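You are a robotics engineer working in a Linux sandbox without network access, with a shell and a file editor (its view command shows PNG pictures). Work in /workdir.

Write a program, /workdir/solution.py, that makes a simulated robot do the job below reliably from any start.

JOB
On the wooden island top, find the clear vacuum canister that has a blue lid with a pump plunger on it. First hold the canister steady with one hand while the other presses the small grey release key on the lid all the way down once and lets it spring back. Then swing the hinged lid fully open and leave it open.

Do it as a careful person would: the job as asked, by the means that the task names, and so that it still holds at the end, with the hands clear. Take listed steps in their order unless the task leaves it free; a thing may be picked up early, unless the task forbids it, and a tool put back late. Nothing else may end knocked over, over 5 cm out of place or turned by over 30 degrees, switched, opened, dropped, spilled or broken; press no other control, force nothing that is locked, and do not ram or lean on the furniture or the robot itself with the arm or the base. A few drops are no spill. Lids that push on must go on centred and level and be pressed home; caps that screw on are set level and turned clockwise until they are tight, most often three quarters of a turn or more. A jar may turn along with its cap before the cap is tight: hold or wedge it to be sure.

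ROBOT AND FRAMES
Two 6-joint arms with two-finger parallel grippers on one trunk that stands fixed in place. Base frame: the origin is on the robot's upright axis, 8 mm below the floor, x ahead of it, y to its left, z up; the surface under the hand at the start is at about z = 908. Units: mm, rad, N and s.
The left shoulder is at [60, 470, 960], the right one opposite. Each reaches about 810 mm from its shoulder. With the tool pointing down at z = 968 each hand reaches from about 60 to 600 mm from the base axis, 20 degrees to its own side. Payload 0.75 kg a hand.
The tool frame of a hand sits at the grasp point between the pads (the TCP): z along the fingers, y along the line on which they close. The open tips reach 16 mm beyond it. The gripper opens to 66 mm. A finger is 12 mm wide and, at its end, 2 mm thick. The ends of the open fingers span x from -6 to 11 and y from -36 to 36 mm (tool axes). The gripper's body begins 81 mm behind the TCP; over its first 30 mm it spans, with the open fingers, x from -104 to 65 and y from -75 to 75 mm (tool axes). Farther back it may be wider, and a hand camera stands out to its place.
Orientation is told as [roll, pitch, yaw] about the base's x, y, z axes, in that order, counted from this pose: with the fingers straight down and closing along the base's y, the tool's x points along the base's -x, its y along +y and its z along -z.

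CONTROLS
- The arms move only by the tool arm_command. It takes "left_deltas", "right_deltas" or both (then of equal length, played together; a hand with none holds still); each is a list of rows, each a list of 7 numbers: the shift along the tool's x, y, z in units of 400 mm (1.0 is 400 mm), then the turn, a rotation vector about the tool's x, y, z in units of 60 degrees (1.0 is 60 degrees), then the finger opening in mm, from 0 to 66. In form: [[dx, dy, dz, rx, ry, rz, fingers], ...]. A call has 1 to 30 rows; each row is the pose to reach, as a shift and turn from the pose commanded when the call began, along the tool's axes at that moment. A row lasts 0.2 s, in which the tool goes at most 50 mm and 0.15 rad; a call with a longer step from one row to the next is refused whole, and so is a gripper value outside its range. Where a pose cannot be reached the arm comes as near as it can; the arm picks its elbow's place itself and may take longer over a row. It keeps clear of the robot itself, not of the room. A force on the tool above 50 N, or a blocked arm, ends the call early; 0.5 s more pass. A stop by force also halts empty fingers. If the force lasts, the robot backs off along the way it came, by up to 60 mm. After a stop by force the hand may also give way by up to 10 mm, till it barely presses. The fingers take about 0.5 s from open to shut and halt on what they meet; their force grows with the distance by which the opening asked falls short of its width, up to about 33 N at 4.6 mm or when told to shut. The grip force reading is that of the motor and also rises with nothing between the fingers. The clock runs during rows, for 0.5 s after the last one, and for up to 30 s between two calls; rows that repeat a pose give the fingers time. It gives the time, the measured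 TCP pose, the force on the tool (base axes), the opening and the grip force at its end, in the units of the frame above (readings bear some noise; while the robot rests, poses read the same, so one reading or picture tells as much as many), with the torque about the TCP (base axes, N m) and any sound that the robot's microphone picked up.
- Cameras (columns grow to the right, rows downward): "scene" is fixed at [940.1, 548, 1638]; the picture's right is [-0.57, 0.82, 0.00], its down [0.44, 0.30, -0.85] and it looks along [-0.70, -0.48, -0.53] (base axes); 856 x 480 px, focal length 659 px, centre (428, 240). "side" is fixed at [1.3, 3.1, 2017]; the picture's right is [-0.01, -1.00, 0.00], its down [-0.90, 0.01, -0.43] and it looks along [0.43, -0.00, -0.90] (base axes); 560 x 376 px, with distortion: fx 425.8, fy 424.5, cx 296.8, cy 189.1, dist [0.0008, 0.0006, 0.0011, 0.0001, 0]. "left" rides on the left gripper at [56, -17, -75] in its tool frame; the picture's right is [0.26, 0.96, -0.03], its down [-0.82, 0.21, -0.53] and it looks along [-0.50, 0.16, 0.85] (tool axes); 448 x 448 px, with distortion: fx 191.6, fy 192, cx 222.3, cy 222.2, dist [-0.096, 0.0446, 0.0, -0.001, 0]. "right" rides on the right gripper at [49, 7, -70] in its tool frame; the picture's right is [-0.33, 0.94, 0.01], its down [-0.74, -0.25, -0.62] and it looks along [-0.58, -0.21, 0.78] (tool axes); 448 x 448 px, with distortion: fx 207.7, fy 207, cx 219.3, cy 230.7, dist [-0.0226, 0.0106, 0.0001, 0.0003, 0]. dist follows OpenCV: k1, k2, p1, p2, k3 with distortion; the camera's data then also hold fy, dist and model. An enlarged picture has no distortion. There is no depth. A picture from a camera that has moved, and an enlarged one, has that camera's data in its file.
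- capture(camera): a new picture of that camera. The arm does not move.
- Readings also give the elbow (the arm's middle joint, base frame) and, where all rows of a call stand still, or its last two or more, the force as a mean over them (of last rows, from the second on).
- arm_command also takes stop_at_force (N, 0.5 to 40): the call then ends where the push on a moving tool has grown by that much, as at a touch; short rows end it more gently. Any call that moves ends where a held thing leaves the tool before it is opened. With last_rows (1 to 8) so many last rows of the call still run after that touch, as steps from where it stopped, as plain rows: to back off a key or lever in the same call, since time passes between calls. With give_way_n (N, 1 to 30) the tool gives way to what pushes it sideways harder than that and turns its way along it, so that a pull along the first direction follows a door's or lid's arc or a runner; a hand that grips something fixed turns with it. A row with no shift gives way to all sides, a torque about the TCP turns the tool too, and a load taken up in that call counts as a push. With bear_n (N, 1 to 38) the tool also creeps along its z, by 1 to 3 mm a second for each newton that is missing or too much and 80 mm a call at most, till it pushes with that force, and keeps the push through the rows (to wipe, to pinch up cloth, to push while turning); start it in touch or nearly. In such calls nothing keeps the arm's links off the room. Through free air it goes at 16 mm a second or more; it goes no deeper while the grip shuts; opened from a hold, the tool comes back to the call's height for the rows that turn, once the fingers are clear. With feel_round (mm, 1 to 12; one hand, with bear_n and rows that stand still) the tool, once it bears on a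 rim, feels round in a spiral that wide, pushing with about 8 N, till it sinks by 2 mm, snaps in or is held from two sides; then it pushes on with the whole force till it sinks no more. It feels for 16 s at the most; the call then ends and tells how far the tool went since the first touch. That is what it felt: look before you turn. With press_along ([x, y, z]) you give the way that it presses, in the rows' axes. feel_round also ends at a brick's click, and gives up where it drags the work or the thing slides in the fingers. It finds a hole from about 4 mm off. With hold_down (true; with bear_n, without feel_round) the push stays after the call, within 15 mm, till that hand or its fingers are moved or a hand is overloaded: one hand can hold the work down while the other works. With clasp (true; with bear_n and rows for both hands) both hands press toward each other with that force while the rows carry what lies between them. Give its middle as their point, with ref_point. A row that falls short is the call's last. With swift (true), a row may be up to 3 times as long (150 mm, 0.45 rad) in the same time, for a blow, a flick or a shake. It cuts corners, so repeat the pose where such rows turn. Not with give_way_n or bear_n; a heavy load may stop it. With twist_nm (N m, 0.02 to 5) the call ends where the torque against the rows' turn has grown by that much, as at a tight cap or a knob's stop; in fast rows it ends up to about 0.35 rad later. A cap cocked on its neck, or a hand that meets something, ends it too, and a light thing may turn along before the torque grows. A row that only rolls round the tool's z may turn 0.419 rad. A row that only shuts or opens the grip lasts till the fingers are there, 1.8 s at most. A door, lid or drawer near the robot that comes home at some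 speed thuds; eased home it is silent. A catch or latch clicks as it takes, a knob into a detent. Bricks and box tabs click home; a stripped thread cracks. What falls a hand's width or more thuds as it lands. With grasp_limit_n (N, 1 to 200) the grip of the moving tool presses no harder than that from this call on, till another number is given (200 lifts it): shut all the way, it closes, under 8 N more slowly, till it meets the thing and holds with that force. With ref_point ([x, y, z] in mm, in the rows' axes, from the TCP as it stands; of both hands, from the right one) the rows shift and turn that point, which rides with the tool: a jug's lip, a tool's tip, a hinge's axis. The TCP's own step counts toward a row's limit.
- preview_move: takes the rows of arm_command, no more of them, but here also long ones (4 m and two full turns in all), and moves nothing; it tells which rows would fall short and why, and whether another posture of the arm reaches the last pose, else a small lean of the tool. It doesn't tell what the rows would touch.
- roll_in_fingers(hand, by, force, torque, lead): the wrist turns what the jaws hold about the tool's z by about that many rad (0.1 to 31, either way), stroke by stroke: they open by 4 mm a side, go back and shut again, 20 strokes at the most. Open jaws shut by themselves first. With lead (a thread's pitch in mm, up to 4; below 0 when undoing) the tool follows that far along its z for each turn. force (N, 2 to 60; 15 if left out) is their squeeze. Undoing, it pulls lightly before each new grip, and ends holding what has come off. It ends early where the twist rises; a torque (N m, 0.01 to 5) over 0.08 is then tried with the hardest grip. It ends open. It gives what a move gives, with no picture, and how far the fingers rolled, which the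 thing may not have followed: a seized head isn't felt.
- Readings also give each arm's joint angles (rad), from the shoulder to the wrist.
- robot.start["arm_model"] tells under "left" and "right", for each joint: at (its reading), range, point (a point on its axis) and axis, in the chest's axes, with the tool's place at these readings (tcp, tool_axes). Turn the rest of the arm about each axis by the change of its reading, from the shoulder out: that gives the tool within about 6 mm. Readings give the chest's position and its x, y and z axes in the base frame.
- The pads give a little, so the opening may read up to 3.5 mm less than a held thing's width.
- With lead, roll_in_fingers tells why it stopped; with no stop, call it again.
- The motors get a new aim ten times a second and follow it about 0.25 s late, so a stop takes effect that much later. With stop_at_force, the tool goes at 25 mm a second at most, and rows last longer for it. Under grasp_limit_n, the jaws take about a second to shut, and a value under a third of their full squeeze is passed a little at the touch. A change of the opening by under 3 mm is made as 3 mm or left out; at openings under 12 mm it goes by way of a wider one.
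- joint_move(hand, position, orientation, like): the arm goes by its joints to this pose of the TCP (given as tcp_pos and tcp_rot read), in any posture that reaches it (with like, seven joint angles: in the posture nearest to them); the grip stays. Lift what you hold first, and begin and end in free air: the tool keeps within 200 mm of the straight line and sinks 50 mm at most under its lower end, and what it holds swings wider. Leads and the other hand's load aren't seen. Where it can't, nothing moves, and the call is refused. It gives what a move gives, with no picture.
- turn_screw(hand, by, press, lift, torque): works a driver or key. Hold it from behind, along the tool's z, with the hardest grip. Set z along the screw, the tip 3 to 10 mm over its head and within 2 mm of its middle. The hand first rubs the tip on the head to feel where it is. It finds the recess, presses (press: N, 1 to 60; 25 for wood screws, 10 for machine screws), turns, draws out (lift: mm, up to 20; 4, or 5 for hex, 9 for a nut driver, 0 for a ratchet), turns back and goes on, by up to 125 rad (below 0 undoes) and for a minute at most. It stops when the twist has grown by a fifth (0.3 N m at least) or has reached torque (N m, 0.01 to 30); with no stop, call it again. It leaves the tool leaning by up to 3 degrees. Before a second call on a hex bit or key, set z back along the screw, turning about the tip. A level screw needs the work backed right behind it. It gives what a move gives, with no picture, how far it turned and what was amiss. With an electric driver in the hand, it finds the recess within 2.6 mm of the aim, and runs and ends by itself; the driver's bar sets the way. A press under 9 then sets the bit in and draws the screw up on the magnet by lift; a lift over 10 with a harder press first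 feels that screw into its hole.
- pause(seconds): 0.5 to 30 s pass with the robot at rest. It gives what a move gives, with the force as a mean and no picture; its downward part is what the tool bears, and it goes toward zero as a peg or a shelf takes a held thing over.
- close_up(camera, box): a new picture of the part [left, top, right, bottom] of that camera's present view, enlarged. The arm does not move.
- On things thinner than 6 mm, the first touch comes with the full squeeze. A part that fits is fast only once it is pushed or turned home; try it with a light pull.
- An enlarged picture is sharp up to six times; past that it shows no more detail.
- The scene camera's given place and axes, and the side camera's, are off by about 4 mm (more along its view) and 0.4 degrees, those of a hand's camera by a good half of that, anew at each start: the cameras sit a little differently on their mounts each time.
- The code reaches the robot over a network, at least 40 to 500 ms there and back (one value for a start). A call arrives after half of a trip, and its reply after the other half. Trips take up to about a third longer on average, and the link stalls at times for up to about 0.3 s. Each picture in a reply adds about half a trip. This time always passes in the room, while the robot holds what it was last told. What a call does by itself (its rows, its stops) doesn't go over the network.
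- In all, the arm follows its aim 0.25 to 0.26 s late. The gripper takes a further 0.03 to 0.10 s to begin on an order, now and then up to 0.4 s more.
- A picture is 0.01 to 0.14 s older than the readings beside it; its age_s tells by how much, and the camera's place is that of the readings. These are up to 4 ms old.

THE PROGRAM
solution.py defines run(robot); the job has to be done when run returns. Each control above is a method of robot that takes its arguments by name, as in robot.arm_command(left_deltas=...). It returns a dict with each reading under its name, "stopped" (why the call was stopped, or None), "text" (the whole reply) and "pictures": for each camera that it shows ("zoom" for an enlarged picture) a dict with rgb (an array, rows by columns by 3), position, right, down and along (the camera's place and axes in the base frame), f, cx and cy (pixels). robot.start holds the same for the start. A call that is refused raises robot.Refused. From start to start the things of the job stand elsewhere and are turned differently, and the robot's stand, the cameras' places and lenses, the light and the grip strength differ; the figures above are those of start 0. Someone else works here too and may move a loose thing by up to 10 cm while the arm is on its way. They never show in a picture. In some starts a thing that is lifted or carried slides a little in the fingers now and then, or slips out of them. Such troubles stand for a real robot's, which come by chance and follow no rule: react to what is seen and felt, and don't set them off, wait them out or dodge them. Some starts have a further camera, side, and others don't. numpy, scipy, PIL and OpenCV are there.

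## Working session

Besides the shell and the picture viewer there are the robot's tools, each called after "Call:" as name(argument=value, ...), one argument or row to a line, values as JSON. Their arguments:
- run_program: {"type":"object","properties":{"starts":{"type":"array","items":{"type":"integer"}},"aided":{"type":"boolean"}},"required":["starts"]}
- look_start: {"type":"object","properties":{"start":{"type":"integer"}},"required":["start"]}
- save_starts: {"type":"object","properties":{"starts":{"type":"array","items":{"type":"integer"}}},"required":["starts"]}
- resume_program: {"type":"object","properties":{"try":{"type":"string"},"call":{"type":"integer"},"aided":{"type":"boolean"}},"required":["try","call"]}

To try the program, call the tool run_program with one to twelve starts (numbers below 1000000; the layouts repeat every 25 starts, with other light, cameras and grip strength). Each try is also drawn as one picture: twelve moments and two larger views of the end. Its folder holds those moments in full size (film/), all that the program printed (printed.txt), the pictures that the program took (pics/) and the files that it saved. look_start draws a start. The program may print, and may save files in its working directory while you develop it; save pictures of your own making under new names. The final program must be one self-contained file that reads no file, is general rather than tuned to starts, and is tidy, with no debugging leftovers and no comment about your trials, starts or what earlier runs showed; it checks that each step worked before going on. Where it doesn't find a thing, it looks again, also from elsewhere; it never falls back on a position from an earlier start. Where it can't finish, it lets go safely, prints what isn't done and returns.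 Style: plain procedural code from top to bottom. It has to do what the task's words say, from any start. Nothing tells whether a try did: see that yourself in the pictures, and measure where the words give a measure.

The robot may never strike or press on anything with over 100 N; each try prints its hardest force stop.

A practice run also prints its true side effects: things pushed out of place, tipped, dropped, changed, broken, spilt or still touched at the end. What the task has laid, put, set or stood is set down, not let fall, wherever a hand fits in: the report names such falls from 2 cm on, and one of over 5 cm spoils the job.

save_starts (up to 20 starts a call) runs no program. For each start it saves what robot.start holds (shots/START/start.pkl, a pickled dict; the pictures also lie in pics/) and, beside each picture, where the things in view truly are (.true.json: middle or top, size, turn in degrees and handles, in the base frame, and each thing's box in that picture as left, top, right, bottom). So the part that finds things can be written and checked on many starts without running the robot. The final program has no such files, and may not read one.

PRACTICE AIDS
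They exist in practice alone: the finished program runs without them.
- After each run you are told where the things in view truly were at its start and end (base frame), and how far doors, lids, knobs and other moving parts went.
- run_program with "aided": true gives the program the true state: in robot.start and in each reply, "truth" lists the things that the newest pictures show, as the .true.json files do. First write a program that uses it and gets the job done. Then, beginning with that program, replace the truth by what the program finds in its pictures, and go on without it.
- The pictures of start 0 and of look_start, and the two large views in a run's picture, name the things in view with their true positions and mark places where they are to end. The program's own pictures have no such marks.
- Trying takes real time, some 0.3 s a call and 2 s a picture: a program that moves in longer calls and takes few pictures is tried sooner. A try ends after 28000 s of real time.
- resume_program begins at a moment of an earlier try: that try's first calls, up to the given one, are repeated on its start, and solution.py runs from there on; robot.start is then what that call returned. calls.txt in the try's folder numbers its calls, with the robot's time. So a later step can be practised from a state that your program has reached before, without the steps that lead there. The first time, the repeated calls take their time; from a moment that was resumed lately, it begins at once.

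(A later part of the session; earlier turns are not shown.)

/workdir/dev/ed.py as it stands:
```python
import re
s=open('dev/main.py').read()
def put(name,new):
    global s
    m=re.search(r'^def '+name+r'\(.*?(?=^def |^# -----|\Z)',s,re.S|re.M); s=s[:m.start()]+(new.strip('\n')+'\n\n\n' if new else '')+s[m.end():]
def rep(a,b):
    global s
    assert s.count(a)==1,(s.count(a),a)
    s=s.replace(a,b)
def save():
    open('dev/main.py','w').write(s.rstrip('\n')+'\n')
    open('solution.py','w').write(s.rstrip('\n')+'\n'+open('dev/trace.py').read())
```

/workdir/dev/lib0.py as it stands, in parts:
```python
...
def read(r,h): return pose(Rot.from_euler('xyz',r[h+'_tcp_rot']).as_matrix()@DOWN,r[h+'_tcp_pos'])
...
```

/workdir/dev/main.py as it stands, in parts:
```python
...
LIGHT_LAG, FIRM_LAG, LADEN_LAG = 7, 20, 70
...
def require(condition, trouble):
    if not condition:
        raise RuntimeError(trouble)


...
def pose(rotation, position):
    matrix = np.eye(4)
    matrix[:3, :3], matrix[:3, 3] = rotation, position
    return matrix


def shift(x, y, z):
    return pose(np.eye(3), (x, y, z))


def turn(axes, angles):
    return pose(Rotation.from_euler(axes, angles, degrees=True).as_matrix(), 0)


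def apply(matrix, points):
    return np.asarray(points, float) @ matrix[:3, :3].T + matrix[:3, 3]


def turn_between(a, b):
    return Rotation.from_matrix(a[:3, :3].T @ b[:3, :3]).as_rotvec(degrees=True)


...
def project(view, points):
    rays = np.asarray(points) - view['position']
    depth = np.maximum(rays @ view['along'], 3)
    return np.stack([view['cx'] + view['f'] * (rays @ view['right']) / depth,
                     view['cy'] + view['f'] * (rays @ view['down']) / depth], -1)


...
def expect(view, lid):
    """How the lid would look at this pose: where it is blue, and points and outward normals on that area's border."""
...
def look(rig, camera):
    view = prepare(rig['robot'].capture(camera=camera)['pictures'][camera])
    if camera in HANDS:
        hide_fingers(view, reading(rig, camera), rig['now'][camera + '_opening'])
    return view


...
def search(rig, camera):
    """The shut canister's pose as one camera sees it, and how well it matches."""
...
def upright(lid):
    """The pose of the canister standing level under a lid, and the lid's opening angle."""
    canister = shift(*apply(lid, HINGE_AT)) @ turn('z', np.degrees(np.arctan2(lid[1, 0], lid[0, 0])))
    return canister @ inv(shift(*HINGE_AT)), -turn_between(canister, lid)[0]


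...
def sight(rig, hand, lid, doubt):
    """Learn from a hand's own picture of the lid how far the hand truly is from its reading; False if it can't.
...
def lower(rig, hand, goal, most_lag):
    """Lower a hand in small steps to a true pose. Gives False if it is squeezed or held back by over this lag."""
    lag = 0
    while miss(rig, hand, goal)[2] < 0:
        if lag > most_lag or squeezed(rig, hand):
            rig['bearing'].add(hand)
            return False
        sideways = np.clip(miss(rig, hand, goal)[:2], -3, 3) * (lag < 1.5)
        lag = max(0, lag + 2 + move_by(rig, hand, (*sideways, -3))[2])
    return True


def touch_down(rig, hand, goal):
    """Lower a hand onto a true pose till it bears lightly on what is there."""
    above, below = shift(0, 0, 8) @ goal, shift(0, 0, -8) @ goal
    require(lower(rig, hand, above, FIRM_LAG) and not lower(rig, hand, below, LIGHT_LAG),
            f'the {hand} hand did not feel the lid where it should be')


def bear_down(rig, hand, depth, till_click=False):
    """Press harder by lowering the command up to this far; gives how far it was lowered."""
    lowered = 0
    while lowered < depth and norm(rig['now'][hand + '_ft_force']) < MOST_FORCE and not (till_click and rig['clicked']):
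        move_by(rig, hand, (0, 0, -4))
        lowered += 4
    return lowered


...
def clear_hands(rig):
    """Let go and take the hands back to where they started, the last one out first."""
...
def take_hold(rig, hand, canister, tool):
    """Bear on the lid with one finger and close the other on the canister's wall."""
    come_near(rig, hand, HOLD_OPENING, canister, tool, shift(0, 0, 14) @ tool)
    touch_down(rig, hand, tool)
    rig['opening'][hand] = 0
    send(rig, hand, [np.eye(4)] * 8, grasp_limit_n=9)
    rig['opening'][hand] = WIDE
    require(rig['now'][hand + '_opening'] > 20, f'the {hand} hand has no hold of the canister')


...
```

```bash
cd /workdir && grep -n "" runs/052_start167/trace.txt | sed -n 18,48p | cut -c1-190; echo; echo "== depth of estimated tip at the end of touch-down / at click, over recent aided runs"; python - <<'E'
import glob,re
rows=[]
for f in sorted(glob.glob('runs/0[345]*/trace.txt')):
    L=open(f).read().splitlines()
    if not any('bear_d<press_' in l for l in L): continue
    i=next(k for k,l in enumerate(L) if 'bear_d<press_' in l)
    z=lambda l:[float(x) for x in re.search(r'\[([^\]]*)\]',l).group(1).split()]
    key=lambda l:(re.search(r'key (\S+)',l) or [0,'?'])[1]
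    c=next((k for k,l in enumerate(L) if 'click' in l),None)
    j=max(k for k,l in enumerate(L) if 'bear_d<press_' in l)
    full=next((k for k in range(i-8,j+1) if key(L[k]) in('3.0','2.9','3.1')),None)
    try: rows.append((z(L[i-1])[2],f[5:-10],key(L[i-1]),None if c is None else c-i+1,None if full is None else full-i+1,j-i+1,z(L[j]),re.search(r'F \[[^\]]*\]',L[j])[0]))
    except Exception as e: print(f,e)
rows.sort()
print(len(rows))
for r in rows[:22]+rows[-6:]: print(r)
import numpy as np
print(np.percentile([r[0] for r in rows],[0,5,25,50,75,95,100]))
E
```

```text
18:22.9 l lower<touch_ 1 [-79.9  19.9  53.4] [-41.1  19.8  94.1] F [ 0 -1 10] op 56.3 1.1 key -0.0 lid -0.0 [448.0, 14.0, 943.0] -5.0 0  
19:23.8 l lower<touch_ 1 [-79.6  19.7  52.9] [-40.7  19.6  94.1] F [-1 -1 13] op 56.7 2.4 key -0.0 lid -0.0 [448.0, 14.0, 943.0] -5.0 0  
20:24.7 l lower<touch_ 1 [-79.4  19.6  52.4] [-40.6  19.4  94.1] F [ 0 -2 14] op 57.0 2.8 key -0.0 lid -0.0 [448.0, 14.0, 943.0] -5.0 0  
21:31.8 l take_h<releas 8 [-78.5  19.9  53. ] [-40.8  19.4  93.8] F [-1  2 11] op 55.6 5.5 key -0.0 lid -0.0 [448.0, 14.0, 943.0] -5.0 0  
22:37.2 r swing_<come_n 23 [  5.7 -85.6 172.6] [ 67.  -77.  195.6] F [-17 -13  -8] op 66.1 0.0 key -0.0 lid -0.0 [448.0, 14.0, 943.0] -5.0 0  
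23:38.1 r settle<come_n 1 [  7.3 -83.5 177.5] [ 68.8 -75.9 200.5] F [-5 -3 -6] op 66.1 0.0 key -0.0 lid -0.0 [448.0, 14.0, 943.0] -5.0 0  
24:  sight right 6 0.94 E [-2.6  2.7 16.6] [-2.4  0.7  3.5]
25:41.2 r settle<come_n 10 [ 48.5 -36.5 123.9] F [-13  -9  -3] op 0.0 24.2 key -0.0 lid -0.0 [448.0, 14.0, 943.0] -5.0 0  
26:42.1 r settle<come_n 1 [ 47.9 -36.3 116.9] F [2 1 5] op 0.0 24.2 key -0.0 lid -0.0 [448.0, 14.0, 943.0] -5.0 0  
27:  sight right 7 0.85 E [-1.8  0.8 15.1] [-2.6  0.9  3.4]
28:43.3 r settle<come_n 1 [ 47.5 -38.  115.1] F [-17 -15  -6] op 0.0 24.3 key -0.0 lid -0.0 [448.0, 14.0, 943.0] -5.0 0  
29:44.3 r settle<come_n 1 [ 48.4 -34.5 121.6] F [-20 -14  -6] op 0.0 24.8 key -0.0 lid -0.0 [448.0, 14.0, 943.0] -5.0 0  
30:45.2 r settle<come_n 1 [ 49.5 -36.  117.8] F [12  9  6] op 0.0 23.7 key -0.0 lid -0.0 [448.0, 14.0, 943.0] -5.0 0  
31:46.1 r lower<touch_ 1 [ 47.8 -36.1 111.7] F [16 11  4] op 0.0 24.2 key -0.0 lid -0.0 [448.0, 14.0, 943.0] -5.0 0  
32:47.3 r lower<touch_ 2 [ 48.  -36.1 110.3] F [4 4 5] op 0.0 24.5 key -0.0 lid -0.0 [448.0, 14.0, 943.0] -5.0 0  
33:48.2 r lower<touch_ 1 [ 48.7 -36.6 107.8] F [6 5 6] op 0.0 24.2 key -0.0 lid -0.0 [448.0, 14.0, 943.0] -5.0 0  
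34:49.1 r lower<touch_ 1 [ 49.4 -36.6 107. ] F [-1  0  4] op 0.0 24.5 key -0.0 lid -0.0 [448.0, 14.0, 943.0] -5.0 0  
35:50.0 r lower<touch_ 1 [ 48.2 -36.5 103.1] F [7 5 6] op 0.0 23.7 key -0.0 lid -0.0 [448.0, 14.0, 943.0] -5.0 0  
36:50.9 r lower<touch_ 1 [ 47.4 -36.5  98.9] F [6 4 7] op 0.0 24.6 key -0.0 lid -0.0 [448.0, 14.0, 943.0] -5.0 0  
37:51.9 r lower<touch_ 1 [ 49.1 -36.7  97.3] F [-4 -2  3] op 0.0 24.8 key -0.0 lid -0.0 [448.0, 14.0, 943.0] -5.0 0  
38:52.8 r lower<touch_ 1 [ 50.  -36.8  95.2] F [5 3 8] op 0.0 24.8 key -0.0 lid -0.0 [448.0, 14.0, 943.0] -5.0 0  
39:53.7 r lower<touch_ 1 [ 48.2 -34.3  94.7] F [12 10  8] op 0.0 24.5 key 0.1 lid -0.0 [448.0, 14.0, 943.0] -5.0 0  
40:54.6 r lower<touch_ 1 [ 48.  -33.1  93.9] F [ 8  6 10] op 0.0 24.2 key 0.8 lid -0.0 [448.0, 14.0, 943.0] -5.0 0  
41:55.6 r lower<touch_ 1 [ 48.6 -32.4  93.9] F [12  7 13] op 0.0 24.5 key 0.9 lid -0.0 [448.0, 14.0, 943.0] -5.0 0  
42:56.5 r lower<touch_ 1 [ 47.7 -31.5  93.6] F [13 10 15] op 0.0 24.3 key 1.2 lid -0.0 [448.0, 14.0, 943.0] -5.0 0  
43:57.4 r lower<touch_ 1 [ 48.  -31.2  93.3] F [13 10 15] op 0.0 24.4 key 1.5 lid -0.0 [448.0, 14.0, 943.0] -5.0 0  
44:58.4 r bear_d<press_ 1 [ 48.2 -30.5  92.8] F [14 12 18] op 0.0 24.2 key 2.1 lid -0.0 [448.0, 14.0, 943.0] -5.0 0  {'heard': 'click'}
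45:59.3 r bear_d<press_ 1 [ 48.5 -30.1  92.4] F [14 10 19] op 0.0 24.2 key 2.5 lid -0.0 [448.0, 14.0, 943.0] -5.0 0  
46:60.2 r bear_d<press_ 1 [ 48.3 -30.2  92.1] F [13 10 21] op 0.0 24.8 key 2.7 lid -0.0 [448.0, 14.0, 943.0] -5.0 0  
47:61.1 r bear_d<press_ 1 [ 48.3 -30.1  91.8] F [13  9 21] op 0.0 24.2 key 3.0 lid -0.0 [448.0, 14.0, 943.0] -5.0 0  
48:62.0 r bear_d<press_ 1 [ 48.2 -30.1  91.8] F [14 10 24] op 0.0 24.6 key 3.0 lid -0.0 [448.0, 14.0, 943.0] -5.0 0  

== depth of estimated tip at the end of touch-down / at click, over recent aided runs
44
(93.3, '052_start167', '1.5', 1, 4, 6, [48.3, -29.9, 91.9], 'F [11  8 26]')
(94.7, '030_start43', '1.4', -51, 1, 4, [52.2, -43.1, 92.6], 'F [17 -2 16]')
(94.8, '037_start66', '3.0', -4, -3, 4, [44.6, -36.9, 95.0], 'F [ 1  2 32]')
(95.6, '034_start43', '3.0', -5, -4, 4, [49.8, -46.5, 95.3], 'F [19 -4 22]')
(96.0, '037_start62', '0.4', 5, 9, 14, [59.7, -34.1, 92.5], 'F [19  7 38]')
(96.0, '045_start116', '3.0', -4, -3, 4, [42.6, -37.2, 96.4], 'F [-2  9 36]')
(96.4, '034_start26', '3.0', -3, -3, 4, [46.3, -35.4, 96.0], 'F [ 4 -3 25]')
(96.6, '034_start68', '2.2', -1, 1, 4, [51.7, -46.4, 95.4], 'F [12 -2 20]')
(97.2, '030_start58', '3.0', -4, -4, 4, [46.0, -36.1, 97.1], 'F [ 2 -4 27]')
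(97.2, '030_start71', '2.2', -3, 1, 4, [50.8, -35.2, 96.5], 'F [13  7 20]')
(97.4, '048_start122', '3.0', -4, -2, 4, [43.9, -38.4, 97.5], 'F [ 0  5 30]')
(97.5, '030_start73', '3.0', -4, 0, 4, [47.6, -35.0, 97.3], 'F [ 5 -8 25]')
(97.5, '034_start24', '3.0', -3, 0, 4, [47.4, -34.1, 97.5], 'F [  7 -13  22]')
(97.5, '045_start107', '3.0', -1, -1, 4, [45.4, -29.5, 95.5], 'F [  7 -14  20]')
(97.8, '030_start93', '3.0', -4, -4, 4, [51.6, -47.2, 96.8], 'F [15 -3 20]')
(97.9, '034_start93', '3.0', -4, -3, 4, [51.4, -47.0, 97.3], 'F [20 -4 20]')
(97.9, '037_start51', '2.8', -3, 1, 4, [46.7, -34.8, 97.7], 'F [ 5 -4 27]')
(98.1, '044_start107', '3.0', -1, 0, 4, [41.7, -36.5, 98.2], 'F [ 12 -14  22]')
(98.3, '044_start113', '0.4', 5, 8, 14, [51.7, -34.7, 96.1], 'F [10  2 38]')
(98.4, '048_start123', '3.0', -3, 0, 4, [46.5, -33.2, 98.6], 'F [ 6 -6 25]')
(98.7, '039_start50', '1.2', 2, 5, 8, [46.9, -32.6, 97.3], 'F [-1  0 39]')
(98.7, '040_start50', '1.2', 2, 6, 8, [46.9, -32.3, 97.3], 'F [ 1  0 39]')
(101.0, '030_start68', '0.9', 1, 2, 6, [50.2, -46.3, 97.7], 'F [20 -4 21]')
(101.1, '045_start115', '0.9', 4, 8, 11, [49.1, -31.3, 99.2], 'F [17  9 38]')
(101.6, '048_start121', '0.9', 4, 8, 12, [54.9, -33.3, 101.2], 'F [20 10 35]')
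(102.0, '039_start69', '2.7', -2, 1, 4, [47.8, -31.6, 99.8], 'F [  9 -14  20]')
(102.5, '037_start69', '3.0', -1, 0, 4, [47.3, -32.7, 102.3], 'F [  9 -14  20]')
(102.5, '044_start104', '3.0', -5, -3, 4, [45.3, -36.1, 102.4], 'F [ 5  0 29]')
[ 93.3    94.92   97.475  98.8   100.15  101.94  102.5  ]
```

```bash
cd /workdir && grep -H "did not work\|Not done" runs/04[169]_*/printed.txt runs/050_*/printed.txt | cut -c1-170; python - <<'E'
import glob,re
n=0
for f in sorted(glob.glob('runs/0[345]*/trace.txt')):
    L=open(f).read().splitlines()
    k=[float(m[1]) for l in L for m in [re.search(r'key (-?[\d.]+)',l)] if m]
    if not k: continue
    n+=1
    presses=0; down=False
    for v in k:
        if not down and v>0.4: presses+=1; down=True
        elif down and v<0.2: down=False
    if presses!=1: print(f,presses)
print(n,'aided traces checked')
E
python - <<'E'
import json,sys,numpy as np
from PIL import Image
sys.path.insert(0,'/workdir/dev')
import main as m
np.set_printoptions(suppress=True,precision=1,linewidth=200)
D='/workdir/runs/050_start167/pics/'
def load(n):
    j=json.load(open(D+n+'.json')); j={k:(np.array(v) if isinstance(v,list) else v) for k,v in j.items()}
    j['rgb']=np.array(Image.open(D+n+'.png').convert('RGB')); return j
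print({k:v for k,v in load('033_right').items() if k!='rgb'})
E
```

```text
runs/041_start104/printed.txt:This step did not work: the lid has slipped off the finger
runs/041_start107/printed.txt:This step did not work: the left hand could not feel the weight of the lid
runs/041_start107/printed.txt:This step did not work: stopped in row 3 (left hand): the force on the tool passed its limit at 50 N (the readings are from after the stop);
runs/041_start107/printed.txt:This step did not work: the lid has slipped off the finger
runs/050_start167/printed.txt:This step did not work: the right hand did not feel the lid where it should be
runs/030_start43/trace.txt 2
runs/038_start18/trace.txt 0
runs/038_start50/trace.txt 0
runs/038_start57/trace.txt 0
runs/038_start69/trace.txt 0
runs/042_start107/trace.txt 2
48 aided traces checked
{'position': array([ 470.6,  -52.1, 1118.1]), 'right': array([ 1. , -0.1,  0.1]), 'down': array([-0. , -1. , -0.2]), 'along': array([ 0.2,  0.2, -1. ]), 'f': 197.3, 'cx': 221.6, 'cy': 223.7, 'fy': 196.9, 'dist': array([-0.1,  0. , -0. , -0. ,  0. ]), 'model': 'radial', 'age_s': 0.021}
```

```bash
cd /workdir && for r in 030_start43 042_start107; do echo == $r; cat runs/$r/printed.txt | cut -c1-160; grep -n -B2 -A1 -E "key (0\.[4-9]|[1-3]\.)" runs/$r/trace.txt | cut -c1-170 | head -60; done; head -3 runs/038_start18/trace.txt | cut -c1-150
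```

```text
== 030_start43
This step did not work: the left hand did not feel the lid where it should be
The lid is still in its catch, so its lip gets a tap.
The lid is still in its catch, so its lip gets a tap.
Done: the key was pressed and the lid stands open by 98 degrees.
32-52.5 l lower<touch_ 1 [ 50.1 -42.9  99.9] F [22 -4  2] op 0.0 24.1 key -0.0 lid -0.0 [529.0, 207.0, 935.0] 13.0 0  
33-53.6 l lower<touch_ 1 [ 50.4 -42.7  98.8] F [13 -3  6] op 0.0 25.4 key -0.0 lid -0.0 [529.0, 207.0, 935.0] 13.0 0  
34:54.5 l lower<touch_ 1 [ 50.7 -43.   96.4] F [ 0 -1  4] op 0.0 25.0 key 2.2 lid -0.0 [529.0, 207.0, 935.0] 13.0 0  {'heard': 'click'}
35:55.5 l lower<touch_ 1 [ 50.4 -43.   96.3] F [11 -2  6] op 0.0 25.0 key 2.2 lid -0.0 [529.0, 207.0, 935.0] 13.0 0  
36-56.6 l lower<touch_ 1 [ 51.9 -41.3  93.1] F [24 -5 11] op 0.0 24.9 key -0.0 lid -0.0 [529.0, 207.0, 935.0] 13.0 0  {'heard': 'click'}
--
81-134.8 l lower<touch_ 1 [ 50.3 -42.  101. ] F [ 7 -1  5] op 0.0 24.9 key -0.0 lid -0.0 [529.0, 207.0, 935.0] 13.0 0  
82-135.8 l lower<touch_ 1 [ 50.  -42.   98.6] F [ 7 -1  6] op 0.0 25.3 key -0.0 lid -0.0 [529.0, 207.0, 935.0] 13.0 0  
83:136.8 l lower<touch_ 1 [ 50.4 -42.6  97.1] F [ 9 -2  7] op 0.0 25.8 key 1.2 lid -0.0 [529.0, 207.0, 935.0] 13.0 0  
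84:137.8 l lower<touch_ 1 [ 50.5 -42.1  95.8] F [10 -2  7] op 0.0 25.2 key 1.9 lid 0.0 [529.0, 207.0, 935.0] 13.0 0  {'heard': 'click'}
85:138.8 l lower<touch_ 1 [ 50.6 -41.8  94.7] F [ 7 -2  8] op 0.0 25.1 key 1.4 lid -0.0 [529.0, 207.0, 935.0] 13.0 0  
86:139.8 l bear_d<press_ 1 [ 50.7 -41.5  93.1] F [ 8 -1  9] op 0.0 25.9 key 2.9 lid -0.0 [529.0, 207.0, 935.0] 13.0 0  {'heard': 'click'}
87-140.8 l bear_d<press_ 1 [ 51.7 -42.   92.9] F [18 -3 12] op 0.0 25.8 key -0.0 lid -0.0 [529.0, 207.0, 935.0] 13.0 0  
== 042_start107
The lid is still in its catch, so its lip gets a tap.
The lid is still in its catch, so its lip gets a tap.
The lid is still in its catch, so its lip gets a tap.
Done: the key was pressed and the lid stands open by 100 degrees.
36-52.9 l lower<touch_ 1 [ 47.8 -37.7 101. ] F [ 8 -8  6] op 0.0 25.3 key -0.0 lid -0.0 [470.0, -106.0, 935.0] 154.0 0  
37-53.9 l lower<touch_ 1 [ 48.2 -37.  101.1] F [-6  8  2] op 0.0 26.7 key -0.0 lid -0.0 [470.0, -106.0, 935.0] 154.0 0  
38:54.9 l lower<touch_ 1 [ 48.3 -36.9 100.6] F [ 5 -5  8] op 0.0 26.3 key 0.5 lid -0.0 [470.0, -106.0, 935.0] 154.0 0  
39-55.9 l lower<touch_ 1 [ 47.5 -36.9 100.9] F [ 3 -3 10] op 0.0 25.7 key 0.1 lid -0.0 [470.0, -106.0, 935.0] 154.0 0  
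40:56.9 l lower<touch_ 1 [ 46.7 -36.7 100.3] F [ 4 -4 10] op 0.0 25.5 key 0.4 lid -0.0 [470.0, -106.0, 935.0] 154.0 0  
41:57.9 l bear_d<press_ 1 [ 46.1 -36.5  98.7] F [ 6 -7 12] op 0.0 25.7 key 2.1 lid -0.0 [470.0, -106.0, 935.0] 154.0 0  {'heard': 'click'}
42:58.9 l bear_d<press_ 1 [ 45.3 -36.2  98.7] F [ 4 -5 14] op 0.0 25.9 key 2.3 lid -0.0 [470.0, -106.0, 935.0] 154.0 0  
43:59.9 l bear_d<press_ 1 [ 44.6 -35.6  97.7] F [ 13 -15  17] op 0.0 25.9 key 3.0 lid -0.0 [470.0, -106.0, 935.0] 154.0 0  
44:60.9 l bear_d<press_ 1 [ 43.3 -35.3  97.8] F [ 13 -16  18] op 0.0 25.6 key 3.0 lid -0.0 [470.0, -106.0, 935.0] 154.0 0  
45:61.9 l bear_d<press_ 1 [ 42.6 -35.3  97.6] F [ 12 -14  20] op 0.0 25.8 key 3.0 lid -0.0 [470.0, -106.0, 935.0] 154.0 0  
46:62.9 l bear_d<press_ 1 [ 42.8 -35.4  97.6] F [ 12 -14  22] op 0.0 25.8 key 3.0 lid -0.0 [470.0, -106.0, 935.0] 154.0 0  
47-64.9 l ease_o<clear_ 6 [ 47.8 -37.6 100.9] F [-13  17  -5] op 0.0 25.7 key -0.0 lid -0.0 [470.0, -106.0, 935.0] 154.0 0  
3.1 l swing_<_run 12  F [-4  8 -5] op 66.0 0.2 key -0.0 lid -0.0 [529.0, 207.0, 935.0] 13.0 0  
5.4 l clear_<_run 6  F [ 3 -4 -2] op 66.0 0.0 key -0.0 lid -0.0 [529.0, 207.0, 935.0] 13.0 0  
8.6 l swing_<clear_ 12  F [ 12 -10  15] op 66.0 0.0 key -0.0 lid -0.0 [529.0, 207.0, 935.0] 13.0 0  
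```

```bash
cd /workdir && python - <<'E'
exec(open('dev/ed.py').read())
put('touch_down','''
def touch_down(rig, hand, goal):
    """Lower a hand onto a true pose till it bears lightly on what is there; False if that is not about the pose."""
    above, below = shift(0, 0, 8) @ goal, shift(0, 0, -14) @ goal
    return lower(rig, hand, above, FIRM_LAG) and not lower(rig, hand, below, LIGHT_LAG)
''')
rep('''    lowered = 0
    while lowered''','''    rig['bearing'].add(hand)
    lowered = 0
    while lowered''')
rep('''    touch_down(rig, hand, tool)
    rig['opening'][hand] = 0''','''    require(touch_down(rig, hand, tool), f'the {hand} hand did not feel the lid where it should be')
    rig['opening'][hand] = 0''')
rep('''    touch_down(rig, hand, tool)
    depth =''','''    require(touch_down(rig, hand, tool) or rig['clicked'], f'the {hand} hand did not feel the key where it should be')
    depth =''')
rep("on what is there; False if that is not about the pose.","on what is there; False if it stops elsewhere.")
save()
open('solution.py','a').write('''

_pk = press_key
def press_key(rig, hand, tool):
    x = rig['home']['left'][0, 3] * 0 + tool[1, 3]
    bias = 13 if x < -20 else 6 if x < 100 else -10
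    print('bias', bias)
    _pk(rig, hand, shift(0, 0, bias) @ tool)
    clear_hands(rig)
    raise KeyboardInterrupt
_r2 = run
def run(robot):
    try: _r2(robot)
    except KeyboardInterrupt: pass
''')
E
diff dev/main_v049.py dev/main.py; awk 'length>120{print FNR": "length}' dev/main.py
python - <<'E'
import json,sys,numpy as np,pickle
from PIL import Image
sys.path.insert(0,'/workdir/dev')
import main as m
from numpy.linalg import inv
np.set_printoptions(suppress=True,precision=1,linewidth=200)
D='/workdir/runs/050_start167/pics/'
def load(n):
    j=json.load(open(D+n+'.json')); j={k:(np.array(v) if isinstance(v,list) else v) for k,v in j.items()}
    j['rgb']=np.array(Image.open(D+n+'.png').convert('RGB')); return j
cam=lambda p:m.pose(np.column_stack([p['right'],p['down'],p['along']]),p['position'])
home=m.pose(m.Rotation.from_euler('xyz',[-.002,.007,-.002]).as_matrix()@m.FINGERS_DOWN,[300.2,-470.5,1157.8])
mount=inv(cam(load('000_right')))@home
can=m.shift(448,14,903)@m.turn('z',-5)
V=pickle.load(open('/workdir/runs/052_start167/fits.pkl','rb')); can=m.upright(max(V[:4],key=lambda v:v['score'])['lid'])[0]; print(can[:3,3])
rig={'error':{'right':np.eye(4)},'now':{}}
ims=[]
for n,op,doubt in (('030_right',66,27),('033_right',0,6),('086_right',66,27),('088_right',0,6)):
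    if doubt==27: rig['error']['right']=np.eye(4)
    p=load(n); tool=cam(p)@mount
    rig['now']={'right_tcp_pos':tool[:3,3],'right_tcp_rot':m.Rotation.from_matrix(tool[:3,:3]@m.FINGERS_DOWN).as_euler('xyz'),'right_opening':op}
    class R:
        def capture(s,camera): return {'pictures':{'right':p}}
    rig['robot']=R()
    ok=m.sight(rig,'right',can,doubt); E=rig['error']['right']
    print(n,ok,tool[:3,:3]@E[:3,3],m.turn_between(np.eye(4),E),m.apply(inv(can)@tool@E,(3.5,0,16)))
    v=m.look(rig,'right'); lid=tool@inv(tool@E)@can
    _,pts,_=m.expect(v,lid); im=m.cv2.resize(v['rgb'],None,fx=1.4,fy=1.4)
    for q in m.project(v,m.apply(lid,pts)): m.cv2.circle(im,tuple(np.int32(q*1.4+.2)),1,(255,0,0),-1)
    ims.append(im)
Image.fromarray(np.vstack([np.hstack(ims[:2]),np.hstack(ims[2:])])).save('/workdir/dev/s167.png')
E
```

```text
602,605c602,604
<     """Lower a hand onto a true pose till it bears lightly on what is there."""
<     above, below = shift(0, 0, 8) @ goal, shift(0, 0, -8) @ goal
<     require(lower(rig, hand, above, FIRM_LAG) and not lower(rig, hand, below, LIGHT_LAG),
<             f'the {hand} hand did not feel the lid where it should be')
---
>     """Lower a hand onto a true pose till it bears lightly on what is there; False if it stops elsewhere."""
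>     above, below = shift(0, 0, 8) @ goal, shift(0, 0, -14) @ goal
>     return lower(rig, hand, above, FIRM_LAG) and not lower(rig, hand, below, LIGHT_LAG)
609a609
>     rig['bearing'].add(hand)
682c682
<     touch_down(rig, hand, tool)
---
>     require(touch_down(rig, hand, tool), f'the {hand} hand did not feel the lid where it should be')
692c692
<     touch_down(rig, hand, tool)
---
>     require(touch_down(rig, hand, tool) or rig['clicked'], f'the {hand} hand did not feel the key where it should be')
[447.4  12.1 918.7]
030_right True [-2.4  2.8 16.6] [-2.5  0.7  3.5] [ 36.2 -77.1 203.3]
033_right True [-1.9  0.8 14.7] [-2.6  1.   3.5] [ 50.2 -39.2 116.9]
086_right True [ 1.7  3.8 19.4] [ 1.9 -2.7  3.9] [ 44.3 -75.  213.1]
088_right True [ 1.9  3.2 20.8] [ 2.  -2.1  4.1] [ 50.3 -38.4 120.2]
```

Call:
run_program(
  starts=[167,161,150,166],
  aided=true,
)

```text
start 167: the program ran to its end; ended at 428 s after 300 calls; force stops 0; side effects: vacuum box lid was not taken as far as it goes; picture: runs/053_start167/film.png
truly, at the start (base frame, mm): vacuum canister middle [448.0, 14.0, 943.0], turned -5.0 degrees; vacuum release key middle [494.0, -31.0, 998.0], slid to -0.0 (shut 0.0, open 3.0); vacuum canister lid middle [447.0, 8.0, 991.0], turned to -0.0 degrees (shut 0.0, open 100.0); green shaker lid middle [605.0, -368.0, 1094.0], turned -83.0 degrees; green shaker bottle middle [605.0, -368.0, 985.0], turned -83.0 degrees; kitchen scale tare button middle [590.0, -626.0, 922.0], slid to -0.0 (shut 0.0, open 2.0)
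truly, at the end (base frame, mm): vacuum canister middle [447.0, 10.0, 943.0], turned -7.0 degrees; vacuum release key middle [492.0, -36.0, 998.0], slid to -0.0 (shut 0.0, open 3.0); vacuum canister lid middle [447.0, 4.0, 991.0], turned to -0.0 degrees (shut 0.0, open 100.0); green shaker lid middle [605.0, -368.0, 1094.0], turned -83.0 degrees; green shaker bottle middle [605.0, -368.0, 985.0], turned -83.0 degrees
truly, parts that move: vacuum release key slides from 0 (shut) to 3 (open) mm: -0 at the start, -0 to 3 on the way, -0 at the end; vacuum canister lid turns from 0 (shut) to 100 (open) degrees: -0 at the start, -0 to -0 on the way, -0 at the end; kitchen scale tare button slides from 0 (shut) to 2 (open) mm: -0 at the start, -0 to -0 on the way, -0 at the end; vacuum pump plunger slides from 0 (shut) to 40 (open) mm: -0 at the start, -0 to -0 on the way, -0 at the end; island left drawer slides from 0 (shut) to 300 (open) mm: 0 at the start, 0 to 0 on the way, 0 at the end
bias 13
This step did not work: the right hand did not feel the key where it should be
bias 13
This step did not work: the right hand did not feel the key where it should be
bias 13
This step did not work: the right hand did not feel the key where it should be
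bias 13
This step did not work: the right hand did not feel the key where it should be
bias 13
This step did not work: the right hand did not feel the key where it should be
bias 13

start 161: the program ran to its end; ended at 77 s after 63 calls; force stops 0; side effects: vacuum box lid was not taken as far as it goes; picture: runs/053_start161/film.png
truly, at the start (base frame, mm): vacuum canister middle [478.0, 18.0, 945.0], turned -55.0 degrees; vacuum release key middle [473.0, -46.0, 1000.0], slid to -0.0 (shut 0.0, open 3.0); vacuum canister lid middle [473.0, 14.0, 993.0], turned to -0.0 degrees (shut 0.0, open 100.0); kitchen scale tare button middle [608.0, -535.0, 924.0], slid to -0.0 (shut 0.0, open 2.0); green shaker lid middle [684.0, -288.0, 1096.0], turned -97.0 degrees
truly, at the end (base frame, mm): vacuum canister middle [479.0, 17.0, 945.0], turned -55.0 degrees; vacuum release key middle [475.0, -47.0, 1000.0], slid to -0.0 (shut 0.0, open 3.0); vacuum canister lid middle [474.0, 13.0, 993.0], turned to -0.0 degrees (shut 0.0, open 100.0); kitchen scale tare button middle [608.0, -535.0, 924.0], slid to -0.0 (shut 0.0, open 2.0); green shaker lid middle [684.0, -288.0, 1096.0], turned -97.0 degrees
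truly, parts that move: vacuum release key slides from 0 (shut) to 3 (open) mm: -0 at the start, -0 to 3 on the way, -0 at the end; vacuum canister lid turns from 0 (shut) to 100 (open) degrees: -0 at the start, -0 to -0 on the way, -0 at the end; kitchen scale tare button slides from 0 (shut) to 2 (open) mm: -0 at the start, -0 to -0 on the way, -0 at the end; vacuum pump plunger slides from 0 (shut) to 40 (open) mm: -0 at the start, -0 to -0 on the way, -0 at the end; island left drawer slides from 0 (shut) to 300 (open) mm: 0 at the start, 0 to 0 on the way, 0 at the end
bias 13

start 150: the program ran to its end; ended at 82 s after 55 calls; force stops 0; side effects: vacuum box lid was not taken as far as it goes; picture: runs/053_start150/film.png
truly, at the start (base frame, mm): vacuum canister middle [474.0, 55.0, 948.0], turned -157.0 degrees; vacuum release key middle [412.0, 73.0, 1003.0], slid to -0.0 (shut 0.0, open 3.0); vacuum canister lid middle [471.0, 61.0, 996.0], turned to -0.0 degrees (shut 0.0, open 100.0); kitchen scale tare button middle [543.0, -463.0, 927.0], slid to -0.0 (shut 0.0, open 2.0); green shaker lid middle [596.0, -209.0, 1099.0], turned -92.0 degrees; kitchen scale middle [631.0, -410.0, 917.0], turned -92.0 degrees; orange half middle [568.0, -694.0, 926.0], turned -92.0 degrees; island right drawer middle [455.0, -420.0, 765.0], slid to 0.0 (shut 0.0, open 300.0); green shaker bottle middle [596.0, -209.0, 990.0], turned -92.0 degrees; juice glass middle [676.0, -577.0, 951.0], turned -92.0 degrees
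truly, at the end (base frame, mm): vacuum canister middle [476.0, 54.0, 948.0], turned -157.0 degrees; vacuum release key middle [414.0, 71.0, 1003.0], slid to -0.0 (shut 0.0, open 3.0); vacuum canister lid middle [473.0, 59.0, 996.0], turned to -0.0 degrees (shut 0.0, open 100.0); kitchen scale tare button middle [543.0, -463.0, 927.0], slid to -0.0 (shut 0.0, open 2.0); green shaker lid middle [596.0, -209.0, 1099.0], turned -92.0 degrees; kitchen scale middle [631.0, -410.0, 917.0], turned -92.0 degrees; orange half middle [568.0, -694.0, 926.0], turned -92.0 degrees; island right drawer middle [455.0, -420.0, 765.0], slid to 0.0 (shut 0.0, open 300.0); green shaker bottle middle [596.0, -209.0, 990.0], turned -92.0 degrees
truly, parts that move: vacuum release key slides from 0 (shut) to 3 (open) mm: -0 at the start, -0 to 3 on the way, -0 at the end; vacuum canister lid turns from 0 (shut) to 100 (open) degrees: -0 at the start, -0 to -0 on the way, -0 at the end; kitchen scale tare button slides from 0 (shut) to 2 (open) mm: -0 at the start, -0 to -0 on the way, -0 at the end; island right drawer slides from 0 (shut) to 300 (open) mm: 0 at the start, 0 to 0 on the way, 0 at the end; vacuum pump plunger slides from 0 (shut) to 40 (open) mm: -0 at the start, -0 to -0 on the way, -0 at the end; island left drawer slides from 0 (shut) to 300 (open) mm: 0 at the start, 0 to 0 on the way, 0 at the end
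bias 6

start 166: the program ran to its end; ended at 70 s after 60 calls; force stops 0; side effects: vacuum box lid was not taken as far as it goes; picture: runs/053_start166/film.png
truly, at the start (base frame, mm): vacuum canister middle [453.0, 112.0, 934.0], turned 158.0 degrees; vacuum release key middle [421.0, 167.0, 989.0], slid to -0.0 (shut 0.0, open 3.0); vacuum canister lid middle [455.0, 117.0, 982.0], turned to -0.0 degrees (shut 0.0, open 100.0); vacuum pump plunger middle [453.0, 112.0, 1081.0], slid to -0.0 (shut 0.0, open 40.0); green shaker lid middle [632.0, -400.0, 1086.0], turned -91.0 degrees; green shaker bottle middle [632.0, -400.0, 977.0], turned -91.0 degrees; kitchen scale tare button middle [581.0, -654.0, 913.0], slid to -0.0 (shut 0.0, open 2.0)
truly, at the end (base frame, mm): vacuum canister middle [457.0, 111.0, 934.0], turned 157.0 degrees; vacuum release key middle [427.0, 168.0, 989.0], slid to -0.0 (shut 0.0, open 3.0); vacuum canister lid middle [460.0, 117.0, 982.0], turned to -0.0 degrees (shut 0.0, open 100.0); vacuum pump plunger middle [457.0, 111.0, 1081.0], slid to -0.0 (shut 0.0, open 40.0); green shaker lid middle [632.0, -400.0, 1086.0], turned -91.0 degrees; green shaker bottle middle [632.0, -400.0, 977.0], turned -91.0 degrees; kitchen scale tare button middle [581.0, -654.0, 913.0], slid to -0.0 (shut 0.0, open 2.0)
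truly, parts that move: vacuum release key slides from 0 (shut) to 3 (open) mm: -0 at the start, -0 to 3 on the way, -0 at the end; vacuum canister lid turns from 0 (shut) to 100 (open) degrees: -0 at the start, -0 to -0 on the way, -0 at the end; vacuum pump plunger slides from 0 (shut) to 40 (open) mm: -0 at the start, -0 to -0 on the way, -0 at the end; kitchen scale tare button slides from 0 (shut) to 2 (open) mm: -0 at the start, -0 to -0 on the way, -0 at the end; island left drawer slides from 0 (shut) to 300 (open) mm: 0 at the start, 0 to 0 on the way, 0 at the end
bias -10
```

View /workdir/dev/s167.png

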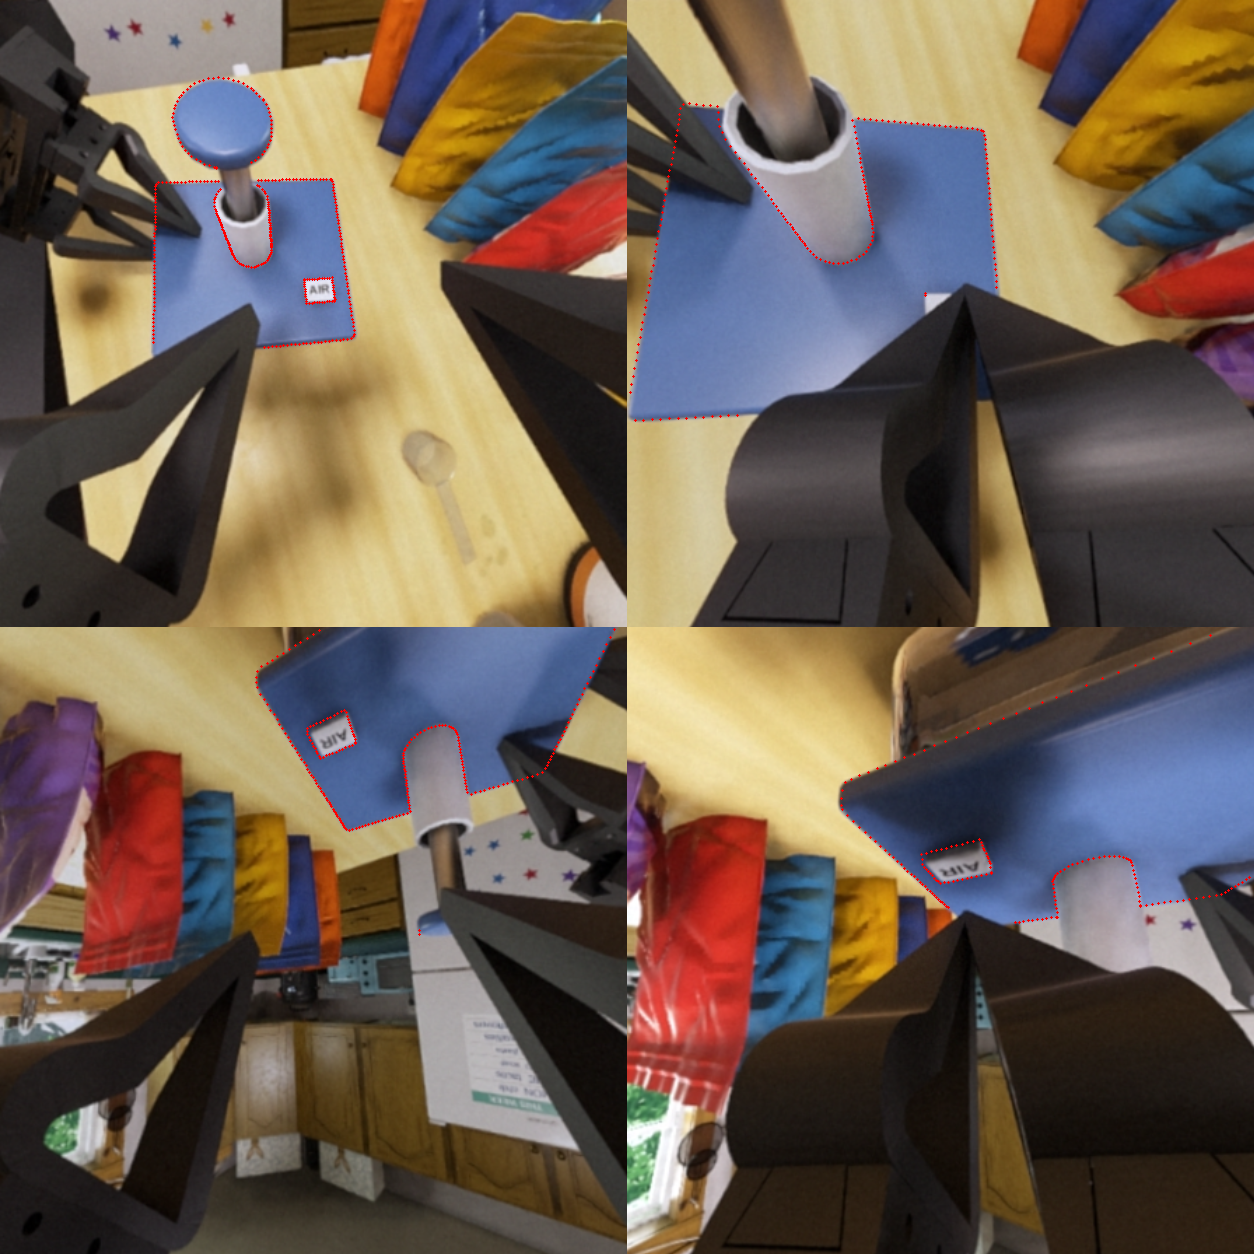

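```bash
cd /workdir && python - <<'E'
import glob,re
for f in sorted(glob.glob('runs/053*/trace.txt')):
    L=open(f).read().splitlines()
    k=[float(m[1]) for l in L for m in [re.search(r'key (-?[\d.]+)',l)] if m]
    out=[]
    for v in k:
        v=abs(v)
        if not out or v!=out[-1]: out.append(v)
    print(f,out)
import sys,numpy as np
sys.path.insert(0,'dev'); import main as m
R=m.Rotation.from_euler('xyz',[0.482,0.635,-1.166]).as_matrix()@m.FINGERS_DOWN
T=m.pose(R,np.array([491.4,-39.9,1005.4])+[-1.9,.8,14.7])@m.pose(m.Rotation.from_rotvec([-2.6,1,3.5],degrees=True).as_matrix(),0)
print('estimated tip at the give-up moment',m.apply(np.linalg.inv(m.shift(447.4,12.1,918.7)@m.turn('z',-5))@T,[(3.5,0,16),(-1.5,0,16),(8.5,0,16)]).round(1))
E
grep -n -E "lower<touch|bear_d" runs/053_start166/trace.txt | tail -22 | cut -c1-170
```

```text
runs/053_start150/trace.txt [0.0, 2.0, 1.9, 3.0, 0.1, 0.0]
runs/053_start161/trace.txt [0.0, 0.2, 1.8, 2.7, 3.0, 0.0]
runs/053_start166/trace.txt [0.0, 1.0, 2.9, 3.0, 0.0]
runs/053_start167/trace.txt [0.0, 0.4, 0.0, 0.4, 0.0, 0.1, 0.8, 0.0, 0.3, 1.2, 0.0, 0.5, 1.1, 1.3, 1.8, 2.3, 2.4, 3.0, 1.5, 0.0]
estimated tip at the give-up moment [[ 48.4 -33.7  92.6]
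 [ 50.  -37.2  89.5]
 [ 46.8 -30.1  95.8]]
19:19.9 r lower<touch_ 1 [17.5 67.9 49. ] [17.3 29.  91.2] F [ 8 11 13] op 57.4 3.3 key -0.0 lid -0.0 [453.0, 112.0, 934.0] 158.0 0  
28:33.3 l lower<touch_ 1 [ 47.4 -36.5 113.9] F [ 2 -1  4] op 0.0 22.7 key -0.0 lid -0.0 [453.0, 112.0, 934.0] 158.0 0  
29:34.0 l lower<touch_ 1 [ 47.5 -36.1 112.2] F [ 1 -1  7] op 0.0 22.0 key -0.0 lid -0.0 [453.0, 112.0, 934.0] 158.0 0  
30:34.8 l lower<touch_ 1 [ 46.5 -36.9 109.3] F [0 0 6] op 0.0 21.9 key -0.0 lid -0.0 [453.0, 112.0, 934.0] 158.0 0  
31:35.5 l lower<touch_ 1 [ 46.5 -37.2 107.3] F [ 0 -2  6] op 0.0 22.1 key -0.0 lid -0.0 [453.0, 112.0, 934.0] 158.0 0  
32:36.3 l lower<touch_ 1 [ 47.3 -37.6 104. ] F [ 1 -1  8] op 0.0 21.5 key -0.0 lid -0.0 [453.0, 112.0, 934.0] 158.0 0  
33:37.1 l lower<touch_ 1 [ 46.9 -35.6 101.7] F [0 0 7] op 0.0 21.7 key -0.0 lid -0.0 [453.0, 112.0, 934.0] 158.0 0  
34:38.4 l lower<touch_ 1 [ 46.4 -35.7 100.3] F [ 1 -4  9] op 0.0 22.4 key 1.0 lid -0.0 [453.0, 112.0, 934.0] 158.0 0  
35:39.2 l lower<touch_ 1 [ 46.5 -35.7  98.7] F [ 2 -6 12] op 0.0 22.3 key 2.9 lid -0.0 [453.0, 112.0, 934.0] 158.0 0  {'heard': 'click'}
36:39.9 l lower<touch_ 1 [ 46.4 -35.8  98.5] F [ 3 -5 16] op 0.0 22.3 key 3.0 lid -0.0 [453.0, 112.0, 934.0] 158.0 0  
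37:40.7 l lower<touch_ 1 [ 46.4 -36.   98.7] F [ 3 -6 19] op 0.0 22.1 key 3.0 lid -0.0 [453.0, 112.0, 934.0] 158.0 0  
38:41.5 l lower<touch_ 1 [ 46.5 -35.9  98.7] F [ 2 -5 20] op 0.0 22.1 key 3.0 lid -0.0 [453.0, 112.0, 934.0] 158.0 0  
39:42.3 l lower<touch_ 1 [ 46.3 -36.   98.6] F [-2 -2 22] op 0.0 22.4 key 3.0 lid -0.0 [453.0, 112.0, 934.0] 158.0 0  
40:43.0 l lower<touch_ 1 [ 46.3 -36.1  98.7] F [-2 -2 26] op 0.0 21.9 key 3.0 lid -0.0 [453.0, 112.0, 934.0] 158.0 0  
41:43.8 l lower<touch_ 1 [ 46.4 -36.1  98.5] F [-1 -2 28] op 0.0 22.0 key 3.0 lid -0.0 [453.0, 112.0, 934.0] 158.0 0  
42:44.6 l lower<touch_ 1 [ 46.4 -36.2  98.7] F [-2 -3 30] op 0.0 21.6 key 3.0 lid -0.0 [453.0, 112.0, 934.0] 158.0 0  
43:45.8 l lower<touch_ 1 [ 45.4 -36.4  98.8] F [-2 -2 31] op 0.0 21.7 key 3.0 lid -0.0 [454.0, 111.0, 934.0] 158.0 0  
44:47.1 l lower<touch_ 1 [ 44.6 -36.5  98.9] F [ 0 -3 34] op 0.0 22.3 key 3.0 lid -0.0 [454.0, 111.0, 934.0] 158.0 0  
45:47.9 l lower<touch_ 1 [ 44.5 -36.5  99. ] F [-4 -1 36] op 0.0 22.0 key 3.0 lid -0.0 [455.0, 111.0, 934.0] 158.0 0  
46:49.1 l bear_d<press_ 1 [ 42.9 -36.8  98.8] F [-4  0 38] op 0.0 22.0 key 3.0 lid -0.0 [456.0, 111.0, 934.0] 158.0 0  
47:50.4 l bear_d<press_ 1 [ 41.7 -37.3  99. ] F [-2  0 39] op 0.0 22.4 key 3.0 lid -0.0 [457.0, 110.0, 934.0] 157.0 0  
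48:51.2 l bear_d<press_ 1 [ 41.6 -37.4  99.1] F [ 0 -2 44] op 0.0 22.3 key 3.0 lid -0.0 [457.0, 110.0, 934.0] 157.0 0  
```

```bash
cd /workdir && cp dev/main.py solution.py && cp dev/main.py dev/main_v054.py && python -c "import solution" && grep -c "truth\|trace\|pickle" solution.py; wc -l solution.py
```

```text
0
840 solution.py
```

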